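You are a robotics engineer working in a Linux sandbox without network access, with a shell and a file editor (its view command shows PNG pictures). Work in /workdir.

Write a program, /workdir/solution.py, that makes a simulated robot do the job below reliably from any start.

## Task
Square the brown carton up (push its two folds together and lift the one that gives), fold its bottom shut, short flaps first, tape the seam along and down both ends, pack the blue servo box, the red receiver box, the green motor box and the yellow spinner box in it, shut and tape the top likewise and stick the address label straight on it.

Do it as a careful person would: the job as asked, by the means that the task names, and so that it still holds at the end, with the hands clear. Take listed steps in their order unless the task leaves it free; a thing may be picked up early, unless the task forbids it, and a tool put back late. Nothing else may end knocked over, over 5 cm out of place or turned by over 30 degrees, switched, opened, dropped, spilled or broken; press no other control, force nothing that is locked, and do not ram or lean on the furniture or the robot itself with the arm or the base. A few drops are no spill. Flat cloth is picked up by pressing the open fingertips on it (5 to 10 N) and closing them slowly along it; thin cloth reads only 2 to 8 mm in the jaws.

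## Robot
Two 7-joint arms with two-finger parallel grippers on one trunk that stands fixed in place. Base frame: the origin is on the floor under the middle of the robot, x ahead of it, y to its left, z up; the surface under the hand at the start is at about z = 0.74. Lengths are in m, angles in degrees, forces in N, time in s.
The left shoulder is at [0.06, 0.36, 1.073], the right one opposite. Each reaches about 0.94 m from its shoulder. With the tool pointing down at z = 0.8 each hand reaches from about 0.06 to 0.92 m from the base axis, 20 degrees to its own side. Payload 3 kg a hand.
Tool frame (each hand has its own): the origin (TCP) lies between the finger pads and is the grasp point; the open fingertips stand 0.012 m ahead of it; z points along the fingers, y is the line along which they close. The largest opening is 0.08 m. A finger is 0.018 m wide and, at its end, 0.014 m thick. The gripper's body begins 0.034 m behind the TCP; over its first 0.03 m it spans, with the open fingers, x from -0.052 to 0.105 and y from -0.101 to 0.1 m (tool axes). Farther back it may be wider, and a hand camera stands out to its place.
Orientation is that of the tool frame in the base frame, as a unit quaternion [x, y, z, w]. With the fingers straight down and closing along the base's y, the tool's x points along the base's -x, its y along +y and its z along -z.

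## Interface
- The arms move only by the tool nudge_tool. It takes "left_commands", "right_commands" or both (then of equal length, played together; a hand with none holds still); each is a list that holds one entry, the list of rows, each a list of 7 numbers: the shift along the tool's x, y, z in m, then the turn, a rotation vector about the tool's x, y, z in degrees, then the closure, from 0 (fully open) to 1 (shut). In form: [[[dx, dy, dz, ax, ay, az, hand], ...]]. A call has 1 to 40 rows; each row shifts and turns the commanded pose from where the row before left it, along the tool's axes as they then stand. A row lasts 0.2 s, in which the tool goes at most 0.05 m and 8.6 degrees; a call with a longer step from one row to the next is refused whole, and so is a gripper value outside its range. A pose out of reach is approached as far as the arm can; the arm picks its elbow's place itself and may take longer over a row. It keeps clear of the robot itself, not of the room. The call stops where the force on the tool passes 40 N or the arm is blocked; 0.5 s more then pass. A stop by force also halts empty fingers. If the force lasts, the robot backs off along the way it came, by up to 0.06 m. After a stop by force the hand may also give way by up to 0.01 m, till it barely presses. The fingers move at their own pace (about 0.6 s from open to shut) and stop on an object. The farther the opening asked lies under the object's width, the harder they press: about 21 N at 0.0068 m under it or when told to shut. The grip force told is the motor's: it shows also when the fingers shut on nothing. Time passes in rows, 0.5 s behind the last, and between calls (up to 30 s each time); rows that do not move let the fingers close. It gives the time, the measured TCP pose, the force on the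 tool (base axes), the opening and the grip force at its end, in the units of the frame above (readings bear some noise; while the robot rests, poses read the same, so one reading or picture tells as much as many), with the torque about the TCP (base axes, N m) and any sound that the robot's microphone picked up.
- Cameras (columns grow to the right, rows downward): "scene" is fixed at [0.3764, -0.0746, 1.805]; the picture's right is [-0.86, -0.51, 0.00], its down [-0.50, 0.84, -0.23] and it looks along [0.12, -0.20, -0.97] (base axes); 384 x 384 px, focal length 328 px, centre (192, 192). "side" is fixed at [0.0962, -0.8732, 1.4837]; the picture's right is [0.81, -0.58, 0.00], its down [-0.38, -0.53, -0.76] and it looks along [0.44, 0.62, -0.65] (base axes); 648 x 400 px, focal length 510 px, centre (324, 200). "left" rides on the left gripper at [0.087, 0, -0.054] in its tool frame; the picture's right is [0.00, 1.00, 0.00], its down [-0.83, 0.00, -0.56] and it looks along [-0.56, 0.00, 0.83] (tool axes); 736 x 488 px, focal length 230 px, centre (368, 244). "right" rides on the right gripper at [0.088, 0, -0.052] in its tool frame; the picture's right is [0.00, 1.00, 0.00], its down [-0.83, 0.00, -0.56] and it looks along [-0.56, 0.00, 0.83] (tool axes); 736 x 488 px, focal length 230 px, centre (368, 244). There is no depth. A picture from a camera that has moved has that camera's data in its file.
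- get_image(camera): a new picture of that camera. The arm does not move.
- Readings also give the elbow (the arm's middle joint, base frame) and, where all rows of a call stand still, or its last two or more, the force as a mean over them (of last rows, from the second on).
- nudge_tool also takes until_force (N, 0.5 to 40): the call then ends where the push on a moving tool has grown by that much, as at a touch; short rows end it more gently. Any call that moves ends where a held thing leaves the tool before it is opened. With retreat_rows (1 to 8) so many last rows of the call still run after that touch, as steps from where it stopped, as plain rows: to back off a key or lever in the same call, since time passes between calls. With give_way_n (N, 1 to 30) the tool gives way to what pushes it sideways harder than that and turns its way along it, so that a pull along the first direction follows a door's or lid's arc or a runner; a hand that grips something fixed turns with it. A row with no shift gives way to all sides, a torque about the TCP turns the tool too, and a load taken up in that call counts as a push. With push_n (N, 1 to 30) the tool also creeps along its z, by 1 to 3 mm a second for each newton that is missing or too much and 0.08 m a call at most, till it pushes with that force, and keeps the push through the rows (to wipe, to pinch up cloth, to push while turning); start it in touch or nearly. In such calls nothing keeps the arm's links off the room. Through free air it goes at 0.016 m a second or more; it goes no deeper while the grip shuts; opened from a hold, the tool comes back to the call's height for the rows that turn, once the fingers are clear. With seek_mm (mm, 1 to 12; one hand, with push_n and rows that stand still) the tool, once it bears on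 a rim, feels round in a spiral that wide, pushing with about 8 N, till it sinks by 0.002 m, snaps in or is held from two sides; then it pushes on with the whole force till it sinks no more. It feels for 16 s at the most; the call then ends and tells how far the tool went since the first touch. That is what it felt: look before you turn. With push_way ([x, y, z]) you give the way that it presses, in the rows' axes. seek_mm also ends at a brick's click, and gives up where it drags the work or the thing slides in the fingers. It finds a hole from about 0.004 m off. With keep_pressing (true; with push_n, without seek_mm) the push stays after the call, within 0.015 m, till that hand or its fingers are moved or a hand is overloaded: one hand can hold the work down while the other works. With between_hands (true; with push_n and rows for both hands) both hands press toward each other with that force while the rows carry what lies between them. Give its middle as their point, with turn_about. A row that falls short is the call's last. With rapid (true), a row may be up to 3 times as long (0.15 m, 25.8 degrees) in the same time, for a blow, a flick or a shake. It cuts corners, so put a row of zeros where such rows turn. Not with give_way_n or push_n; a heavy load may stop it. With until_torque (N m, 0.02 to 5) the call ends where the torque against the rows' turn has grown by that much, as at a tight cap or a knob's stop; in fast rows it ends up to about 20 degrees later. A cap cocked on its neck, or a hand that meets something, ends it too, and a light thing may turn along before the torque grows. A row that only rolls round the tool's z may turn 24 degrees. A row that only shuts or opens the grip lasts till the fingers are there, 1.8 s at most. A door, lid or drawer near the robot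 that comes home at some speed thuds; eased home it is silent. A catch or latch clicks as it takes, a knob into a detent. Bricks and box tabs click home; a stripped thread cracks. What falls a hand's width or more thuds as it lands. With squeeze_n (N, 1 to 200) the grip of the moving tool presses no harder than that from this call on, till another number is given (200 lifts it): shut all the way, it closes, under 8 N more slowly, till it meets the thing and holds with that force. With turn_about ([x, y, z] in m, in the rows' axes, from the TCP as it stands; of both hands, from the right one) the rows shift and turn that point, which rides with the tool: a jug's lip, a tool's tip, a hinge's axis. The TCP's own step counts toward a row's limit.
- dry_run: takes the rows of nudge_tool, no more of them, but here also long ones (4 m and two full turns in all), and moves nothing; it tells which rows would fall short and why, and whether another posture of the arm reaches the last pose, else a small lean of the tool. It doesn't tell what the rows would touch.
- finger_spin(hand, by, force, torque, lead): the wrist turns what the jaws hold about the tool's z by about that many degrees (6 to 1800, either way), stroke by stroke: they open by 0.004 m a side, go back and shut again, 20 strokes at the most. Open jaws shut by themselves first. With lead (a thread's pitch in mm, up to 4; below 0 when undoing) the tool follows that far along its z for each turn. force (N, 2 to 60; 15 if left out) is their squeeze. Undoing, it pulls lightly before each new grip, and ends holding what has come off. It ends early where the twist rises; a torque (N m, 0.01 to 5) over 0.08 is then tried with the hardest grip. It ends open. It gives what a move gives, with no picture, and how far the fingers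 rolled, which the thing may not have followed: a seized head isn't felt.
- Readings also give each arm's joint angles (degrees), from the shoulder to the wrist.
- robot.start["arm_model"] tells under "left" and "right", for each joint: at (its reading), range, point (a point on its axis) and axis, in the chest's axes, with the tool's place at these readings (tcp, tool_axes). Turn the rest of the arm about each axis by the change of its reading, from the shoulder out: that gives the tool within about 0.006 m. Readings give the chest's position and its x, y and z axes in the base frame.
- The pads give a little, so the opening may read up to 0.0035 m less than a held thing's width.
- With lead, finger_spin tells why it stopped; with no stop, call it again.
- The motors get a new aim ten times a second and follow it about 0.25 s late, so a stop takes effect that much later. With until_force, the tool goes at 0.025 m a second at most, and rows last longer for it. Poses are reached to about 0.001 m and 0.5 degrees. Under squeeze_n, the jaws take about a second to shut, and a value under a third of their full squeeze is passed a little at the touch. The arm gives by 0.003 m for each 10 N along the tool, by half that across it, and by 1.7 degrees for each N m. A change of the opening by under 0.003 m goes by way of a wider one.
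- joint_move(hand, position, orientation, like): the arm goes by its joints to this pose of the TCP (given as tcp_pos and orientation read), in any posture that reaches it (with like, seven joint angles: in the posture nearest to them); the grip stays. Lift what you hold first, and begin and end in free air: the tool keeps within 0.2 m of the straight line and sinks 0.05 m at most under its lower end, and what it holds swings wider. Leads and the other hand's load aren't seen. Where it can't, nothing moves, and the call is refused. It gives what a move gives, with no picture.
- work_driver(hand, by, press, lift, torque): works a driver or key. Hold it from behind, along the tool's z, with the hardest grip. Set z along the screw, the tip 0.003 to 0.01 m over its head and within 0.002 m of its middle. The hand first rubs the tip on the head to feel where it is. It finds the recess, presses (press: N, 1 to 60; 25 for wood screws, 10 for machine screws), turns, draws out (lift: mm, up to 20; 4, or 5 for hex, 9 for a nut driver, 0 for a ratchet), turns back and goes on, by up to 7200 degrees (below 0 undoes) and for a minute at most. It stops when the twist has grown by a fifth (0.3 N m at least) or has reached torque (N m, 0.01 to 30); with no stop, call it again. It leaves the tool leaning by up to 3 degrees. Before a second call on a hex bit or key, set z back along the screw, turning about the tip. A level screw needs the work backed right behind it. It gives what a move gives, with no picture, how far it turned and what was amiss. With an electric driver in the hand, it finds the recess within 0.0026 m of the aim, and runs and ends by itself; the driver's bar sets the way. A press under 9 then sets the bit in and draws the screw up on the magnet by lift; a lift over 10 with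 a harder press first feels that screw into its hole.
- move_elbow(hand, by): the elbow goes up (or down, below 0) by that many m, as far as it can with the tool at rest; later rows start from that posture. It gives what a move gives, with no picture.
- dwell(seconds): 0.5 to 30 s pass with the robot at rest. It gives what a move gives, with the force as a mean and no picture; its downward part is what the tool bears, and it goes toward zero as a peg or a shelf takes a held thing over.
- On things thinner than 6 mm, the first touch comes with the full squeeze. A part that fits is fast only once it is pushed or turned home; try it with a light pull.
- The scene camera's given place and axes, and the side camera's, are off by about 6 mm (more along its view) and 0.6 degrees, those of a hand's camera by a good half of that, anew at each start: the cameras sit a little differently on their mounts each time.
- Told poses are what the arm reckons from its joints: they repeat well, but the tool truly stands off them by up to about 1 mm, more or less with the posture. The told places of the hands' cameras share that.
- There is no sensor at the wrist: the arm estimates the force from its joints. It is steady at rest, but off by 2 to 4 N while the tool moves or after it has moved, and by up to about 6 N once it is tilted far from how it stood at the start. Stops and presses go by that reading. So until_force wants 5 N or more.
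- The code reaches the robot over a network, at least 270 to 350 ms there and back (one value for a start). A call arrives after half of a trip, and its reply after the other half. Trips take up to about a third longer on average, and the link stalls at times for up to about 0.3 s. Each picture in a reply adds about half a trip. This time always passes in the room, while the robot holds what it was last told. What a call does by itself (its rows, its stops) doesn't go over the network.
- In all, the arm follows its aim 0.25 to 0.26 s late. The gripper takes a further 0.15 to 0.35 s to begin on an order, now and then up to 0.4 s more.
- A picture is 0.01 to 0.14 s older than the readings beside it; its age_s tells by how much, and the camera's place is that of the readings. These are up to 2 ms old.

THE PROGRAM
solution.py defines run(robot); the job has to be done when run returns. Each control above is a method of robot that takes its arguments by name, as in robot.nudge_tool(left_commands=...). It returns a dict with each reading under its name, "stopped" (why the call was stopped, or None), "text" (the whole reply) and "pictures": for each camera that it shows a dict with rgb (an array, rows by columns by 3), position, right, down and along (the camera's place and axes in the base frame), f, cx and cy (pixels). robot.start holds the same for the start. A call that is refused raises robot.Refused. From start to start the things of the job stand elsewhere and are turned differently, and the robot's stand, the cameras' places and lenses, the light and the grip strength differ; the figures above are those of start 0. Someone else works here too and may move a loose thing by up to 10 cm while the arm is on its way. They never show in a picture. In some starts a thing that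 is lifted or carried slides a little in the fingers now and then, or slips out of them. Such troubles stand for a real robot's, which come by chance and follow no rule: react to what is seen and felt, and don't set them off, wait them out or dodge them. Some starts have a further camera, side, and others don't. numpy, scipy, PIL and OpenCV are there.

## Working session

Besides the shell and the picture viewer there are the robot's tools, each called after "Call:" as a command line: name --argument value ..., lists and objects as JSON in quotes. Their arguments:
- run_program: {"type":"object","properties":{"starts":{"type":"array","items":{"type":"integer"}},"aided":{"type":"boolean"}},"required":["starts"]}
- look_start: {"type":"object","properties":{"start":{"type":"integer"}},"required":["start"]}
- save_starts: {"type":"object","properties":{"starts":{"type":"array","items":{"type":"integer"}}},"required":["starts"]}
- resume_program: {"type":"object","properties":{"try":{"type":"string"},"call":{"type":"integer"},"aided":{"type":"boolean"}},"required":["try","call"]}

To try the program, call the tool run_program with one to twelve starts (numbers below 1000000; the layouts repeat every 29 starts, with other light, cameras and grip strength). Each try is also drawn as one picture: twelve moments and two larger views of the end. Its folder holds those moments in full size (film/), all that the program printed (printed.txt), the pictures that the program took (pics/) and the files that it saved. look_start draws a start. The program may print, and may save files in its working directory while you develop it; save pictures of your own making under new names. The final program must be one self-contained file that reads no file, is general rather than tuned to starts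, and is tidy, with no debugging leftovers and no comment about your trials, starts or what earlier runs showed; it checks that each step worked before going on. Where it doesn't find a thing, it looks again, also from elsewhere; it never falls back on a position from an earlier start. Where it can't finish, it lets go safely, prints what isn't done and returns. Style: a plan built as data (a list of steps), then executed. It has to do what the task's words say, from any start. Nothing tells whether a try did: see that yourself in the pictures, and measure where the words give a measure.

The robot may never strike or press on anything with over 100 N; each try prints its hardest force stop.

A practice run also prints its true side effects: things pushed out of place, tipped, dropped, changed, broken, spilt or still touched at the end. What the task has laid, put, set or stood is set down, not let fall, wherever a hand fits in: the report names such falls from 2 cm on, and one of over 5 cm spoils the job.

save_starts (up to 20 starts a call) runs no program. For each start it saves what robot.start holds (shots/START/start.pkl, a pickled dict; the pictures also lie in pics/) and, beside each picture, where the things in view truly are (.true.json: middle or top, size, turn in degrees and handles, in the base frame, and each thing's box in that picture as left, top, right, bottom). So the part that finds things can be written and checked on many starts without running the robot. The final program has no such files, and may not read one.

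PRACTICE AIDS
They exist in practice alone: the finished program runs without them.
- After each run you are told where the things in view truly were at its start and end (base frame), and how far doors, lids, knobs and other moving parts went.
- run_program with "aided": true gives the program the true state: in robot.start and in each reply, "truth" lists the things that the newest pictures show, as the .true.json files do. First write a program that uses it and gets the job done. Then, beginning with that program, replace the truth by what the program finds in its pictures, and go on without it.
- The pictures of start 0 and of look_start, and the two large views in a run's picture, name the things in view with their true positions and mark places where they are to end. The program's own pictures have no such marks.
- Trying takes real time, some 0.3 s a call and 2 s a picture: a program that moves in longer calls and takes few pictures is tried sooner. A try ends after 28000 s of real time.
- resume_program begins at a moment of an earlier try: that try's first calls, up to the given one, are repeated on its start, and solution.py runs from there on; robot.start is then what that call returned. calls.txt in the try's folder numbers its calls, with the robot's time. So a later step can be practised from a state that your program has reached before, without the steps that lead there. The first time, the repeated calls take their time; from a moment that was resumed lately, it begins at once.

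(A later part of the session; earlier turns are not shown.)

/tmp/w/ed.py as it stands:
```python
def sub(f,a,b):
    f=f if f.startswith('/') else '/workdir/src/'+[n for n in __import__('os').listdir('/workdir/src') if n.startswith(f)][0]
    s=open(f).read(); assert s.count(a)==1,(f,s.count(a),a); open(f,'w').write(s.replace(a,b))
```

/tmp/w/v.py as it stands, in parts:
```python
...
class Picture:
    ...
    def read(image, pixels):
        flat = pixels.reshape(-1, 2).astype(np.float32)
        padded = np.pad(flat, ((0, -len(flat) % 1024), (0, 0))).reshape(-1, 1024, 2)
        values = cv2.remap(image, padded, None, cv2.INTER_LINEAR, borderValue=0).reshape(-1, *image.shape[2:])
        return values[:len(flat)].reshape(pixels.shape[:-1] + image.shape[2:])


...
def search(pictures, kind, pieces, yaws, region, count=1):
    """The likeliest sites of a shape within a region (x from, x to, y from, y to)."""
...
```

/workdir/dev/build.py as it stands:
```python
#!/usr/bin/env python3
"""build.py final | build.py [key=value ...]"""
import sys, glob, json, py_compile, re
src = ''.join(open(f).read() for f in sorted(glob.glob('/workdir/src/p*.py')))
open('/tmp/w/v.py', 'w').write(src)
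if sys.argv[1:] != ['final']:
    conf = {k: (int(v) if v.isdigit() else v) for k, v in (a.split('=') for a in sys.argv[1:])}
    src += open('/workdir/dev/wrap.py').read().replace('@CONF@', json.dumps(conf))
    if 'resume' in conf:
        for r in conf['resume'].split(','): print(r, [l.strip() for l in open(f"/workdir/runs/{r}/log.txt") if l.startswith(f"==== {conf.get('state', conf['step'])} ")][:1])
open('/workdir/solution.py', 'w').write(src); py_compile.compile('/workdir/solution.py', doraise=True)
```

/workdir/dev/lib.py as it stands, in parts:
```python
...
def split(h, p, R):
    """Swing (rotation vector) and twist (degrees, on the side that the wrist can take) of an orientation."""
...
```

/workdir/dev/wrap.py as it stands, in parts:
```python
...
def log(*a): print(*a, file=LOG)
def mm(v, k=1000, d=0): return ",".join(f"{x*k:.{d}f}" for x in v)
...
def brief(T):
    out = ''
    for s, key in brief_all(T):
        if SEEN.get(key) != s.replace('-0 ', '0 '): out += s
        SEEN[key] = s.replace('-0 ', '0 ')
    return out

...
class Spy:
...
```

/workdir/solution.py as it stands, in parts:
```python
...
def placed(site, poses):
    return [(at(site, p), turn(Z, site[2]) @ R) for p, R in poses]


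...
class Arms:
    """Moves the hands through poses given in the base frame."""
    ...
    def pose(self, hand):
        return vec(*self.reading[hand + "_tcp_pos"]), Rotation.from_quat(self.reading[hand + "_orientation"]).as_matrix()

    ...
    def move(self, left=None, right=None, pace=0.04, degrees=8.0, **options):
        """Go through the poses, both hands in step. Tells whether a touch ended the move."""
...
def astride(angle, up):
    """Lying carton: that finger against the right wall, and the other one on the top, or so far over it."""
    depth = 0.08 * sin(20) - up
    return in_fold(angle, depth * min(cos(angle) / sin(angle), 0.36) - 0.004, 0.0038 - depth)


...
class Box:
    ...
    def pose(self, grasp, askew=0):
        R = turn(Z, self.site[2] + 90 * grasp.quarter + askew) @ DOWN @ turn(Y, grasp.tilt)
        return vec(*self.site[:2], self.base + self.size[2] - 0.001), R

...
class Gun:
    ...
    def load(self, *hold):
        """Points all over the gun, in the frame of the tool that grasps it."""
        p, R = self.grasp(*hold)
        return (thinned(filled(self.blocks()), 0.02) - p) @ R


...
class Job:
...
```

```bash
cd /workdir/runs; for r in 089_start110 091_start137; do echo "#### $r"; awk '/==== 3/{f=1} f&&/TROUBLE/{print; exit} f' $r/log.txt | sed 's/ q[-0-9,]* / /g; s/ q[-0-9,]*$//' | cut -c1-200 | tail -32; done
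```

```text
#### 089_start110
==== 3 push its folds together and lift the one that gives after call 63 cpu 32
[64] nudge take_folds:1606 t159 |L 516,-172,853 F-1,0,-0 w0.0 |R 515,-537,874 F0,0,1 w79.8
   FIT card 515,-299 -0.4 q0.69 d -0,1 -0.3
[67] nudge take_folds:1608 t162 |L 516,-172,761 F1,0,0 w0.0 |R 515,-536,782 F0,-0,1 w79.8
[68] nudge take_folds:1609 t165 |L 516,-184,753 F2,4,0 w0.0 |R 515,-520,774 F-0,-5,-1 w80.2 ## C[515,-299,742 y-90 t0] 
[69] nudge open_carton:1623 t168 |L 519,-186,753 F-1,23,6 w0.0 |R 516,-518,793 F-1,-22,4 w80.2 ## C[517,-300,742 y-91 t0] Bw=171 Lw=9 
[70] nudge open_carton:1624 t172 |L 516,-183,754 F0,5,0 w0.0 |R 516,-493,857 F-1,-5,2 w80.2 ## C[516,-299,744 y-90 t0] Bw=146 Lw=34 
[71] nudge open_carton:1627 t177 |L 516,-182,758 F-1,2,-1 w0.0 |R 515,-407,915 F2,-2,2 w80.2 ## C[515,-301,747 y-90 t3] Bw=100 Lw=80 
[72] dwell open_carton:1628 t181 |L 516,-182,758 F-1,2,-1 w0.0 |R 515,-407,915 F1,-2,2 w79.8
[73] nudge open_carton:1630 t185 |L 516,-172,754 F-0,-1,0 w0.0 |R 515,-521,829 F1,-2,1 w79.8 ## C[515,-300,742 y-90 t0] Bw=156 Lw=24 
[74] nudge see_carton:1449 t190 |L 470,-258,963 F0,-0,-0 w80.2 |R 562,-491,963 F-2,-0,0 w79.8
[76] get_i see_carton:1449 ## Rw=24 
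   SEE 516,-302 y-0.2 a24 sk0 q0.69 err 1.2,-2.2 y-0.2 true 24
   peak 24 
==== 4 square it up after call 76 cpu 32
[77] nudge take_folds:1606 t198 |L 517,-174,855 F0,-1,-0 w0.0 |R 516,-527,913 F-0,-0,1 w79.8
   FIT card 515,-301 -0.8 q0.59 d -1,1 -0.6
[80] nudge take_folds:1608 t201 |L 516,-174,763 F1,-0,0 w0.0 |R 515,-526,821 F-0,-0,1 w79.8
[81] nudge take_folds:1609 t203 |L 516,-188,754 F0,1,-0 w0.0 |R 516,-509,813 F1,-1,0 w79.8 ## C[515,-303,742 y-90 t0] 
[82] nudge square_up:1642 t210 |L 516,-183,760 F-0,3,1 w0.0 |R 516,-406,896 F-1,-4,3 w80.2 ## C[515,-303,745 y-90 t2] Bw=105 Lw=75 Rw=75 
[83] nudge square_up:1643 t212 |R 517,-392,894 F0,-13,9 w80.2 ## C[516,-304,743 y-90 t1] Bw=97 Lw=83 Rw=83 
[84] nudge square_up:1644 t215 |L 517,-44,960 F-1,-2,-0 w0.0 ## C[516,-293,742 y-90 t0] Bw=99 Lw=81 Rw=81 
[85] nudge square_up:1645 t221 |R 516,-312,849 F-1,-0,1 w79.8 ## C[516,-209,742 y-90 t0] Bw=152 Lw=28 Rw=28 
[86] dwell square_up:1646 t225 |L 517,-45,959 F-0,-1,-0 w0.0 |R 516,-312,849 F0,1,0 w79.8
[87] nudge square_up:1648 t230 |R 516,-410,961 F0,-1,1 w79.8
[88] nudge see_carton:1449 t236 |L 472,-203,1030 F-0,0,-0 w80.2 |R 561,-426,1030 F-0,0,1 w79.8
   SEE 517,-210 y-0.4 a28 sk0 q0.68 err 1.1,-0.8 y-0.4 true 28
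   TROUBLE Trouble("the carton isn't square")
#### 091_start137
==== 3 push its folds together and lift the one that gives after call 54 cpu 36
[55] nudge take_folds:1622 t146 |L 544,-171,853 F3,0,0 w0.0 |R 508,-536,874 F1,-1,2 w79.9
[57] get_i confirm_carton:1476 ## Rb=0 
   FIT card 531,-299 -5.3 q0.67 d 0,-1 0.1
[58] nudge take_folds:1624 t149 |L 543,-172,762 F4,0,-1 w0.0 |R 509,-535,783 F0,-1,1 w79.9
[59] nudge take_folds:1625 t152 |L 543,-185,754 F2,2,0 w0.0 |R 511,-519,774 F-0,-4,1 w79.9
[60] nudge open_carton:1639 t155 |L 545,-186,754 F2,24,5 w0.0 |R 512,-517,793 F-1,-25,3 w80.2 ## C[534,-300,742 y-96 t0] Bw=171 Lw=9 
[61] nudge open_carton:1640 t159 |L 542,-183,754 F3,3,-2 w0.0 |R 513,-491,857 F2,-6,0 w79.9 ## C[532,-299,744 y-95 t0] Bw=145 Lw=35 
[62] nudge open_carton:1643 t164 |L 542,-182,759 F1,0,-4 w0.0 |R 521,-406,915 F1,-5,3 w79.9 ## C[531,-300,747 y-96 t3] Bw=101 Lw=79 
[63] dwell open_carton:1644 t167 |L 542,-182,759 F2,1,-2 w0.0 |R 521,-406,915 F1,-5,3 w79.9 ## C[531,-301,747 y-96 t3] Bw=100 Lw=80 
[64] nudge open_carton:1646 t171 |L 543,-172,754 F2,-0,0 w0.0 |R 510,-519,828 F2,1,1 w79.9 ## C[531,-299,742 y-96 t0] Bw=156 Lw=24 
[65] nudge see_carton:1465 t177 |L 477,-258,964 F3,-0,-1 w79.7 |R 570,-490,963 F1,-2,1 w79.9
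[67] get_i see_carton:1465 ## Rw=24 
   SEE 530,-299 y-5.2 a24 sk0 q0.70 err -1.0,0.1 y0.8 true 24
   peak 25 
==== 4 square it up after call 67 cpu 36
[68] nudge take_folds:1622 t184 |L 541,-172,854 F1,-2,1 w0.0 |R 509,-523,913 F2,-2,1 w79.9
   FIT card 531,-300 -5.3 q0.62 d 1,-1 -0.1
[71] nudge take_folds:1624 t188 |L 541,-172,763 F1,-2,-0 w0.0 |R 510,-523,820 F1,-1,1 w79.9
[72] nudge take_folds:1625 t190 |L 539,-185,754 F2,0,1 w0.0 |R 512,-505,812 F0,-2,0 w79.9 ## C[531,-300,742 y-96 t0] 
[73] nudge square_up:1658 t197 |L 540,-180,760 F2,3,2 w0.0 |R 521,-404,896 F-0,-6,5 w80.2 ## C[531,-300,746 y-95 t2] Bw=107 Lw=73 Rw=73 
[74] nudge square_up:1659 t199 |R 523,-390,895 F1,-12,12 w80.2 ## C[532,-300,743 y-95 t1] Bw=98 Lw=82 Rw=82 
[75] nudge square_up:1660 t202 |L 553,-42,959 F2,-2,-2 w0.0 ## C[532,-292,742 y-95 t0] 
[76] nudge square_up:1661 t208 |R 529,-309,848 F1,1,0 w79.9 ## C[540,-206,742 y-96 t0] Bw=152 Lw=28 Rw=28 
[77] dwell square_up:1662 t212 |L 553,-43,959 F0,-2,3 w0.0 |R 529,-309,848 F1,1,0 w79.9
[78] nudge square_up:1664 t217 |R 520,-407,962 F0,-2,2 w79.9
[79] nudge see_carton:1465 t223 |L 484,-199,1030 F2,-1,-0 w79.9 |R 573,-423,1031 F1,-1,1 w79.9
   SEE 539,-205 y-5.4 a27 sk0 q0.73 err -0.8,0.8 y0.6 true 28
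   TROUBLE Trouble("the carton isn't square")
```

```bash
cd /workdir/runs; python3 - <<'E'
import glob,re,collections
rows=[]
for f in sorted(glob.glob('0[6789]?_start*/log.txt')):
    L=open(f).read().split('\n')
    for i,l in enumerate(L):
        if 'square_up' in l and '|L' not in l and 'square_up' in L[i-1] and '|L' in L[i-1] and '|R' in L[i-1] and 'nudge' in L[i-1] and 'dwell' not in l:
            m=re.search(r'\|R \S+ F(\S+)',l); a=re.search(r'Bw=(\d+)',l); m0=re.search(r'\|R \S+ F(\S+)',L[i-1])
            ok=not any("isn't square" in x for x in L[i:i+14])
            if m: rows.append((int(m[1].split(',')[1]),m[1],m0[1],180-int(a[1]) if a else None,ok,f[:-8]))
c=collections.Counter((r[0],r[4]) for r in rows); print(sorted(c.items()))
for r in sorted(rows,key=lambda r:r[0])[:16]: print(r)
print(sorted(r[3] for r in rows if r[3]))
E
```

```text
[((-13, False), 1), ((-12, False), 1), ((-10, True), 1), ((-9, True), 2), ((-8, True), 6), ((-7, True), 13), ((-6, True), 29), ((-5, True), 10), ((-4, True), 7), ((-3, True), 2), ((-2, True), 3), ((-1, True), 3), ((0, True), 11), ((1, True), 3), ((2, True), 1)]
(-13, '0,-13,9', '-1,-4,3', 83, False, '089_start110')
(-12, '1,-12,12', '-0,-6,5', 82, False, '091_start137')
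(-10, '-2,-10,9', '0,-3,1', 85, True, '089_start111')
(-9, '-2,-9,12', '1,-3,1', 86, True, '089_start101')
(-9, '-3,-9,12', '3,-4,-1', 89, True, '095_start173')
(-8, '-2,-8,12', '-0,-5,1', 88, True, '082_start34')
(-8, '-3,-8,14', '-1,-4,1', 90, True, '086_start66')
(-8, '-1,-8,13', '2,-2,1', 87, True, '089_start115')
(-8, '-1,-8,15', '1,-4,0', 89, True, '091_start129')
(-8, '-2,-8,17', '1,-4,1', 90, True, '091_start137')
(-8, '-3,-8,15', '1,-6,2', 90, True, '097_start178')
(-7, '-2,-7,12', '0,-3,-0', 88, True, '082_start33')
(-7, '-0,-7,14', '0,-4,0', 87, True, '082_start55')
(-7, '-2,-7,11', '3,-2,0', 90, True, '086_start77')
(-7, '-2,-7,15', '1,-4,2', 88, True, '086_start85')
(-7, '-3,-7,14', '2,-2,-2', 89, True, '088_start104')
[41, 41, 41, 42, 42, 42, 43, 44, 44, 44, 44, 45, 45, 47, 50, 50, 51, 53, 58, 58, 59, 82, 83, 85, 86, 86, 86, 87, 87, 87, 87, 87, 87, 87, 88, 88, 88, 88, 88, 88, 88, 88, 88, 88, 88, 88, 89, 89, 89, 89, 89, 89, 89, 89, 89, 89, 89, 89, 89, 89, 89, 89, 89, 90, 90, 90, 90, 90, 90, 90, 90, 90, 90, 90, 90, 90, 90, 90, 90, 90, 90, 90, 90, 90, 90, 90, 90, 91, 91, 91, 91, 92, 92]
```

```bash
cd /tmp/w; python3 - <<'E'
from ed import sub
sub('p6', '''        arms.move(right=placed(upright, [astride(90, up) for up in (0.003, -0.001, -0.006)]), pace=0.008)
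''', '''        press = placed(upright, [astride(90, up) for up in (0.003, -0.001, -0.006)])
        arms.move(right=press, pace=0.008)
        for _ in range(2):
            if arms.force("right")[1] < -9:  # The press holds the base back, so that the wall stands short of upright.
                arms.move(right=placed(upright, [astride(90, 0.011)]), pace=0.008)
                arms.move(right=press, pace=0.008)
''')
E
cat > /tmp/w/skip.py <<'E'

FAKE = [True]
_ga, _force, _confirm = Spy.__getattr__, Arms.force, Job.confirm_carton
def ga(self, name):
    if FAKE[0]: return lambda **k: {**self.start, 'stopped': None, 'text': ''}
    return _ga(self, name)
def force(self, hand):
    if FAKE[0]: log('START', _force(self, hand), mm(self.pose(hand)[0]), mm(self.aim[hand][0]), brief(self.robot.start.get('truth')))
    FAKE[0] = False; return _force(self, hand)
Spy.__getattr__, Arms.force = ga, force
Job.confirm_carton = lambda self, *h: self.carton.site if FAKE[0] else _confirm(self, *h)
E
cd /workdir; dev/build.py attempts=1 resume=091_start137 step=4 last=4; cat /tmp/w/skip.py >> solution.py
```

```text
091_start137 ['==== 4 square it up after call 67 cpu 36']
```

Call:
resume_program --try "091_start137" --call 74 --aided true

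```text
start 137: the program ran to its end; ended at 227 s after 9 calls; force stops 0; side effects: none; picture: runs/100_start137/film.png
truly, at the start (base frame, m): brown carton middle [0.497, -0.212, 0.742], turned -104.0 degrees; blue servo box middle [0.637, -0.096, 0.754], turned -17.0 degrees; brown carton inside top [0.453, -0.201, 0.818], turned -104.0 degrees; red receiver box middle [0.615, 0.005, 0.752], turned 126.0 degrees; green motor box middle [0.492, -0.033, 0.76], turned 83.0 degrees; yellow spinner box middle [0.771, 0.012, 0.758], turned -148.0 degrees; address label middle [0.756, -0.114, 0.815], turned -82.0 degrees; brown carton back top flap middle [0.546, -0.379, 0.751], turned to 0.0 degrees (shut 90.0, open 0.0); brown carton back wall middle [0.46, -0.357, 0.751], turned to 178.0 degrees (shut 90.0, open 0.0); brown carton back bottom flap middle [0.374, -0.335, 0.751], turned to 0.0 degrees (shut 90.0, open 0.0); yellow polishing cloth middle [0.383, 0.151, 0.763], its own corners [[0.462, 0.175, 0.743], [0.442, 0.101, 0.75], [0.401, 0.096, 0.741], [0.357, 0.234, 0.742]], 22% lying open; brown carton front top flap middle [0.583, -0.234, 0.742], turned to 0.0 degrees (shut 90.0, open 0.0); red tape gun middle [0.626, -0.668, 0.769], turned 11.0 degrees; grey sock middle [0.561, 0.13, 0.769], its own corners (two of the hem, then the upper outer ends) [[0.535, 0.095, 0.745], [0.59, 0.147, 0.749], [0.548, 0.166, 0.75], [0.593, 0.171, 0.75]], the middle of its top edge [0.559, 0.091, 0.775], 21% lying open; brown carton left top flap middle [0.586, -0.204, 0.748], turned to 0.0 degrees (shut 90.0, open 0.0); brown carton left wall middle [0.504, -0.183, 0.748], turned to 2.0 degrees (shut 90.0, open 0.0)
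truly, at the end (base frame, m): brown carton middle [0.531, -0.307, 0.742], turned -95.0 degrees; blue servo box middle [0.681, -0.019, 0.754], turned -19.0 degrees; brown carton inside top [0.486, -0.303, 0.818], turned -95.0 degrees; red receiver box middle [0.615, 0.005, 0.752], turned 126.0 degrees; green motor box middle [0.492, -0.033, 0.76], turned 83.0 degrees; yellow spinner box middle [0.771, 0.012, 0.758], turned -148.0 degrees; address label middle [0.756, -0.114, 0.815], turned -82.0 degrees; brown carton back bottom flap middle [0.442, -0.302, 0.895], turned to 0.0 degrees (shut 90.0, open 0.0); brown carton back top flap middle [0.619, -0.319, 0.895], turned to 0.0 degrees (shut 90.0, open 0.0); brown carton back wall middle [0.531, -0.31, 0.895], turned to 91.4 degrees (shut 90.0, open 0.0); brown carton left bottom flap middle [0.456, -0.194, 0.819], turned to 0.0 degrees (shut 90.0, open 0.0); brown carton right top flap middle [0.605, -0.423, 0.818], turned to -0.0 degrees (shut 90.0, open 0.0); brown carton right wall middle [0.521, -0.415, 0.819], turned to 88.6 degrees (shut 90.0, open 0.0); brown carton left wall middle [0.541, -0.202, 0.819], turned to 88.6 degrees (shut 90.0, open 0.0); brown carton right bottom flap middle [0.436, -0.407, 0.818], turned to -0.0 degrees (shut 90.0, open 0.0); brown carton left top flap middle [0.625, -0.21, 0.819], turned to 0.0 degrees (shut 90.0, open 0.0)
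truly, parts that move: brown carton back top flap turns from 90 (shut) to 0 (open) degrees: 0 at the start, 0 to 0 on the way, 0 at the end; brown carton back wall turns from 90 (shut) to 0 (open) degrees: 178 at the start, 45 to 178 on the way, 91.4 at the end; brown carton back bottom flap turns from 90 (shut) to 0 (open) degrees: 0 at the start, 0 to 0 on the way, 0 at the end; brown carton front top flap turns from 90 (shut) to 0 (open) degrees: 0 at the start, 0 to 0.2 on the way, 0.2 at the end; brown carton left top flap turns from 90 (shut) to 0 (open) degrees: 0 at the start, 0 to 0 on the way, 0 at the end; brown carton left wall turns from 90 (shut) to 0 (open) degrees: 2 at the start, 2 to 135 on the way, 88.6 at the end; brown carton left bottom flap turns from 90 (shut) to 0 (open) degrees: 0 at the start, 0 to 0 on the way, 0 at the end; brown carton front bottom flap turns from 90 (shut) to 0 (open) degrees: 0 at the start, 0 to 0.1 on the way, 0.1 at the end
The carton is packed, taped and labelled.
```

```bash
cd /workdir; sed 's/ q[-0-9,]* / /g; s/ q[-0-9,]*$//' runs/100_start137/log.txt | cut -c1-220; dev/build.py attempts=1 resume=089_start110 step=4 last=4; cat /tmp/w/skip.py >> solution.py
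```

```text
==== 4 square it up after call 67 cpu 0
START [  0.8 -12.1  11.9] 524,-390,895 522,-384,890 add[756,-114,815 y-82 t0] blu[681,-19,754 y-19 t0] C[532,-300,743 y-95 t1] Bb=0 Bt=0 Bw=98 Fb=0 Ft=0 Lb=0 Lt=0 Lw=82 gre[492,-33,760 y83 t0] lab[782,-111,777 y-82 t0] r
[68] nudge square_up:1716 t200 |R 522,-386,907 F1,-8,2 w79.9 ## C[530,-308,749 y-95 t4] Bw=96 Lw=84 
[69] nudge square_up:1717 t202 |R 523,-386,895 F-2,-7,14 w79.9 ## C[530,-309,742 y-95 t0] Bw=92 Lw=88 
[70] nudge square_up:1718 t205 |L 553,-42,959 F3,-2,1 w0.0 ## C[531,-308,742 y-95 t0] Bw=91 Lw=89 
[71] nudge square_up:1719 t211 |R 529,-310,852 F-1,-4,9 w79.9 ## C[529,-317,742 y-96 t0] Bw=45 Lw=135 
[72] dwell square_up:1720 t215 |L 553,-42,959 F-1,-1,1 w0.0 |R 529,-310,852 F-1,-3,8 w79.9 ## C[530,-316,742 y-96 t0] 
[73] nudge square_up:1722 t220 |R 520,-407,961 F2,-2,2 w79.9 ## C[531,-307,742 y-95 t0] Bw=91 Lw=89 
[74] nudge see_carton:1515 t226 |L 484,-200,1030 F2,1,0 w79.9 |R 573,-422,1031 F0,-1,1 w79.9 ## gun[626,-668,769 y11 t0] 
[76] get_i see_carton:1515 ## Rb=-0 Rt=-0 Rw=89 
   SEE 530,-307 y-5.3 a89 sk0 q0.79 err -0.8,0.0 y-0.3 true 89
   peak 16 
089_start110 ['==== 4 square it up after call 76 cpu 32']
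```

Call:
resume_program --try "089_start110" --call 83 --aided true

```text
start 110: the program ran to its end; ended at 240 s after 9 calls; force stops 0; side effects: none; picture: runs/101_start110/film.png
truly, at the start (base frame, m): brown carton middle [0.499, -0.297, 0.742], turned -79.0 degrees; blue servo box middle [0.434, -0.108, 0.754], turned -172.0 degrees; brown carton inside top [0.455, -0.305, 0.818], turned -79.0 degrees; red receiver box middle [0.601, -0.004, 0.752], turned -130.0 degrees; green motor box middle [0.55, -0.13, 0.76], turned 85.0 degrees; yellow spinner box middle [0.642, -0.137, 0.758], turned -81.0 degrees; address label middle [0.743, -0.144, 0.815], turned -90.0 degrees; grey sock middle [0.561, 0.13, 0.769], its own corners (two of the hem, then the upper outer ends) [[0.535, 0.095, 0.745], [0.59, 0.147, 0.749], [0.548, 0.166, 0.75], [0.593, 0.171, 0.75]], the middle of its top edge [0.559, 0.091, 0.775], 21% lying open; grey sock middle [0.705, 0.126, 0.771], its own corners (two of the hem, then the upper outer ends) [[0.659, 0.146, 0.743], [0.695, 0.106, 0.754], [0.713, 0.134, 0.741], [0.73, 0.181, 0.742]], the middle of its top edge [0.713, 0.139, 0.83], 22% lying open; brown carton back bottom flap middle [0.44, -0.46, 0.751], turned to 0.0 degrees (shut 90.0, open 0.0); brown carton front bottom flap middle [0.412, -0.313, 0.742], turned to 0.0 degrees (shut 90.0, open 0.0); brown carton back wall middle [0.527, -0.444, 0.751], turned to 178.0 degrees (shut 90.0, open 0.0); yellow polishing cloth middle [0.383, 0.151, 0.763], its own corners [[0.462, 0.175, 0.743], [0.442, 0.101, 0.75], [0.401, 0.096, 0.741], [0.357, 0.234, 0.742]], 22% lying open; brown carton left bottom flap middle [0.41, -0.283, 0.748], turned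 to 0.0 degrees (shut 90.0, open 0.0); label feeder middle [0.769, -0.144, 0.777], turned -90.0 degrees; brown carton left wall middle [0.493, -0.267, 0.748], turned to 2.0 degrees (shut 90.0, open 0.0)
truly, at the end (base frame, m): brown carton middle [0.515, -0.309, 0.742], turned -90.0 degrees; blue servo box middle [0.419, -0.632, 0.754], turned -180.0 degrees; brown carton inside top [0.471, -0.309, 0.818], turned -90.0 degrees; red receiver box middle [0.601, -0.004, 0.752], turned -130.0 degrees; green motor box middle [0.451, -0.011, 0.76], turned 90.0 degrees; yellow spinner box middle [0.706, -0.024, 0.758], turned 180.0 degrees; address label middle [0.743, -0.144, 0.815], turned -90.0 degrees; brown carton back bottom flap middle [0.427, -0.312, 0.895], turned to 0.0 degrees (shut 90.0, open 0.0); brown carton back wall middle [0.515, -0.312, 0.895], turned to 91.3 degrees (shut 90.0, open 0.0); brown carton back top flap middle [0.604, -0.313, 0.895], turned to 0.0 degrees (shut 90.0, open 0.0); brown carton left bottom flap middle [0.431, -0.203, 0.819], turned to 0.0 degrees (shut 90.0, open 0.0); brown carton right top flap middle [0.6, -0.418, 0.818], turned to -0.0 degrees (shut 90.0, open 0.0); brown carton left wall middle [0.516, -0.204, 0.819], turned to 88.7 degrees (shut 90.0, open 0.0); brown carton right wall middle [0.515, -0.417, 0.819], turned to 88.7 degrees (shut 90.0, open 0.0); brown carton left top flap middle [0.601, -0.204, 0.819], turned to 0.0 degrees (shut 90.0, open 0.0); brown carton right bottom flap middle [0.43, -0.417, 0.818], turned to -0.0 degrees (shut 90.0, open 0.0)
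truly, parts that move: brown carton back bottom flap turns from 90 (shut) to 0 (open) degrees: 0 at the start, 0 to 0 on the way, 0 at the end; brown carton front bottom flap turns from 90 (shut) to 0 (open) degrees: 0 at the start, 0 to 0.1 on the way, 0.1 at the end; brown carton back wall turns from 90 (shut) to 0 (open) degrees: 178 at the start, 45 to 178 on the way, 91.3 at the end; brown carton left bottom flap turns from 90 (shut) to 0 (open) degrees: 0 at the start, 0 to 0 on the way, 0 at the end; brown carton left wall turns from 90 (shut) to 0 (open) degrees: 2 at the start, 2 to 135 on the way, 88.7 at the end; brown carton back top flap turns from 90 (shut) to 0 (open) degrees: 0 at the start, 0 to 0 on the way, 0 at the end; brown carton left top flap turns from 90 (shut) to 0 (open) degrees: 0 at the start, 0 to 0 on the way, 0 at the end; brown carton front top flap turns from 90 (shut) to 0 (open) degrees: 0 at the start, 0 to 0.1 on the way, 0.1 at the end
The carton is packed, taped and labelled.
```

```bash
cd /workdir; cp /tmp/w/final_098.py solution.py; sed 's/ q[-0-9,]* / /g; s/ q[-0-9,]*$//' runs/101_start110/log.txt | cut -c1-160; cat > /tmp/w/ends.py <<'E'
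import sys,glob,json,cv2,numpy as np
rows=[]
for d in sys.argv[1:]:
    fs=sorted(glob.glob(d+'/pics/*_[lr]*.json'),key=lambda f:int(f.split('/')[-1].split('_')[0])); J=[json.load(open(f)) for f in fs]
    def sel(z,h): return [f for f,j in zip(fs,J) if h in f.split('/')[-1] and abs(j['position'][2]-z)<0.012 and abs(abs(j['along'][0])-0.81)<0.04 and abs(j['along'][2]+0.56)<0.03][-1]
    pick=[sel(1.0285,'left'),sel(1.0285,'right'),sel(0.9545,'left'),sel(0.9545,'right'),fs[-2]]
    ims=[cv2.resize(cv2.imread(f[:-5]+'.png')[70:370,218:518],(280,280),interpolation=cv2.INTER_AREA) for f in pick]
    cv2.putText(ims[0],d.split('start')[-1],(5,20),0,0.7,(255,0,255),2); rows.append(np.hstack(ims))
cv2.imwrite('/tmp/w/o.png',np.vstack(rows[:5]))
if rows[5:]: cv2.imwrite('/tmp/w/o2.png',np.vstack(rows[5:]))
E
python3 /tmp/w/ends.py runs/098_start*
```

```text
==== 4 square it up after call 76 cpu 1
START [  0.1 -13.4   8.6] 517,-393,894 516,-388,890 add[743,-144,815 y-90 t0] blu[419,-632,754 y-180 t0] C[516,-304,743 y-90 t1] Bb=0 Bt=0 Bw=97 Fb=0 Ft=0 Lb=0 
[77] nudge square_up:1716 t213 |R 516,-389,907 F1,-8,1 w80.2 ## C[516,-313,749 y-90 t4] Bw=95 Lw=85 
[78] nudge square_up:1717 t214 |R 517,-390,894 F-1,-7,11 w80.2 ## C[516,-313,742 y-90 t0] Bw=90 Lw=90 
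[79] nudge square_up:1718 t218 |L 517,-44,960 F1,-2,-0 w0.0
[80] nudge square_up:1719 t224 |R 517,-313,851 F-2,-2,9 w79.8 ## C[516,-318,742 y-90 t0] Bw=45 Lw=135 
[81] dwell square_up:1720 t228 |L 517,-44,960 F0,-1,-0 w0.0 |R 517,-312,851 F-1,-2,9 w79.8
[82] nudge square_up:1722 t233 |R 516,-411,961 F1,-1,0 w79.8 ## C[515,-309,742 y-90 t0] Bw=91 Lw=89 
[83] nudge see_carton:1515 t239 |L 471,-204,1030 F1,-0,-0 w80.2 |R 561,-426,1030 F0,-2,-0 w79.8 ## gun[582,-660,769 y10 t0] 
[85] get_i see_carton:1515 ## Rb=-0 Rt=-0 Rw=89 
   SEE 517,-310 y-0.7 a88 sk0 q0.72 err 1.8,-0.8 y-0.7 true 89
   peak 13 
```

View /tmp/w/o.png

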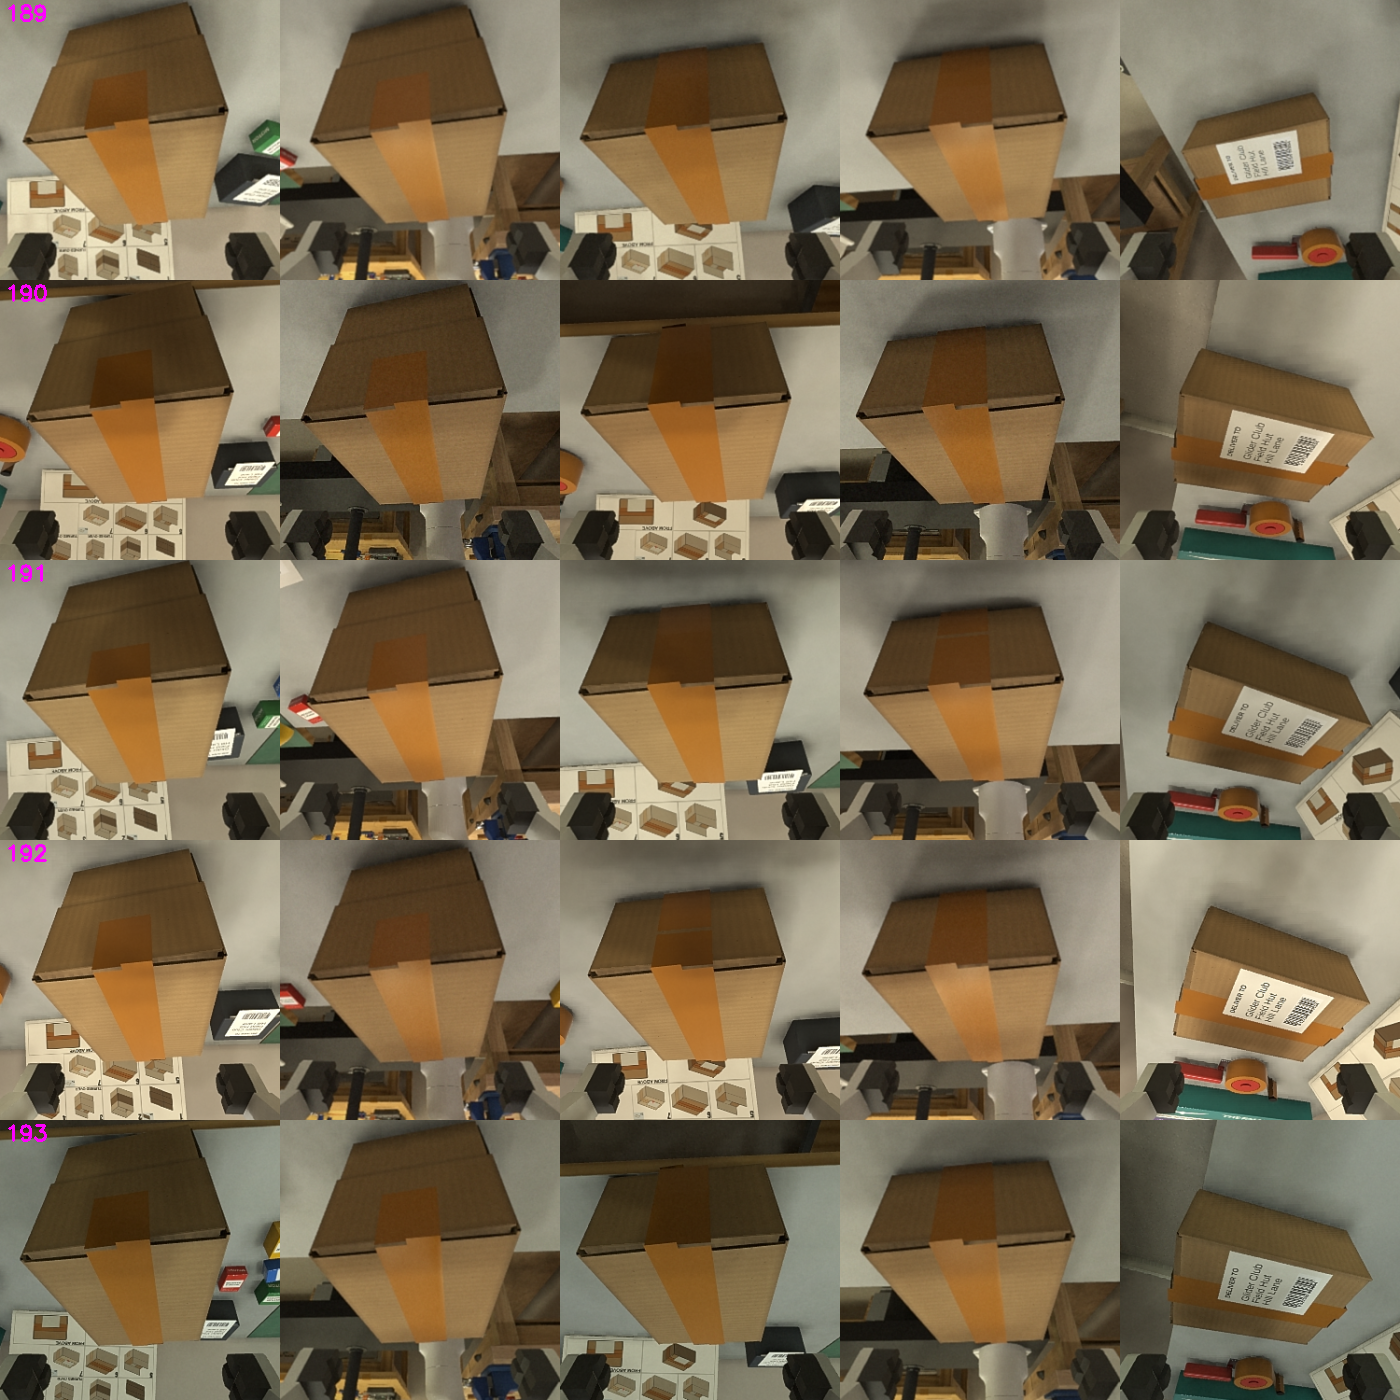

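View /tmp/w/o2.png

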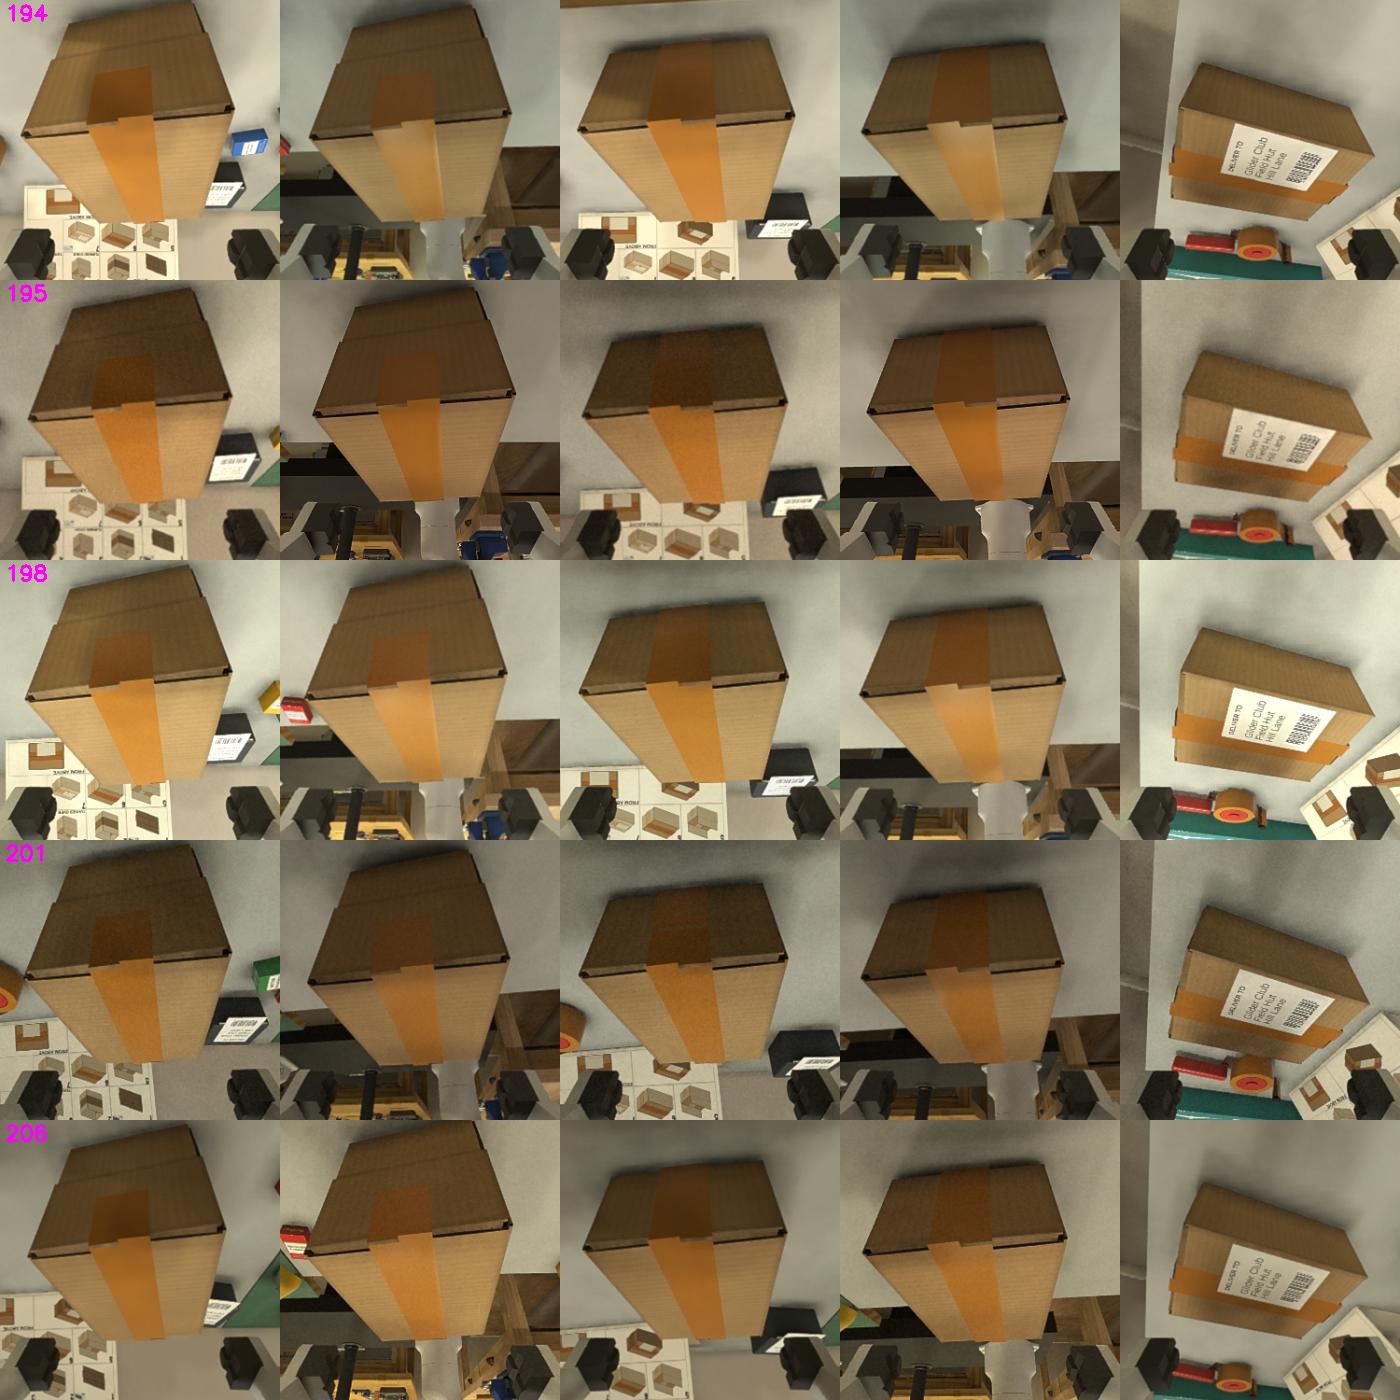

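```bash
cd /workdir; dev/build.py final; cp -r src /tmp/w/src_102; cp solution.py /tmp/w/final_102.py; diff /tmp/w/final_098.py solution.py
```

```text
1712c1712,1717
<         arms.move(right=placed(upright, [astride(90, up) for up in (0.003, -0.001, -0.006)]), pace=0.008)
---
>         press = placed(upright, [astride(90, up) for up in (0.003, -0.001, -0.006)])
>         arms.move(right=press, pace=0.008)
>         for _ in range(2):
>             if arms.force("right")[1] < -9:  # The press holds the base back, so that the wall stands short of upright.
>                 arms.move(right=placed(upright, [astride(90, 0.011)]), pace=0.008)
>                 arms.move(right=press, pace=0.008)
```

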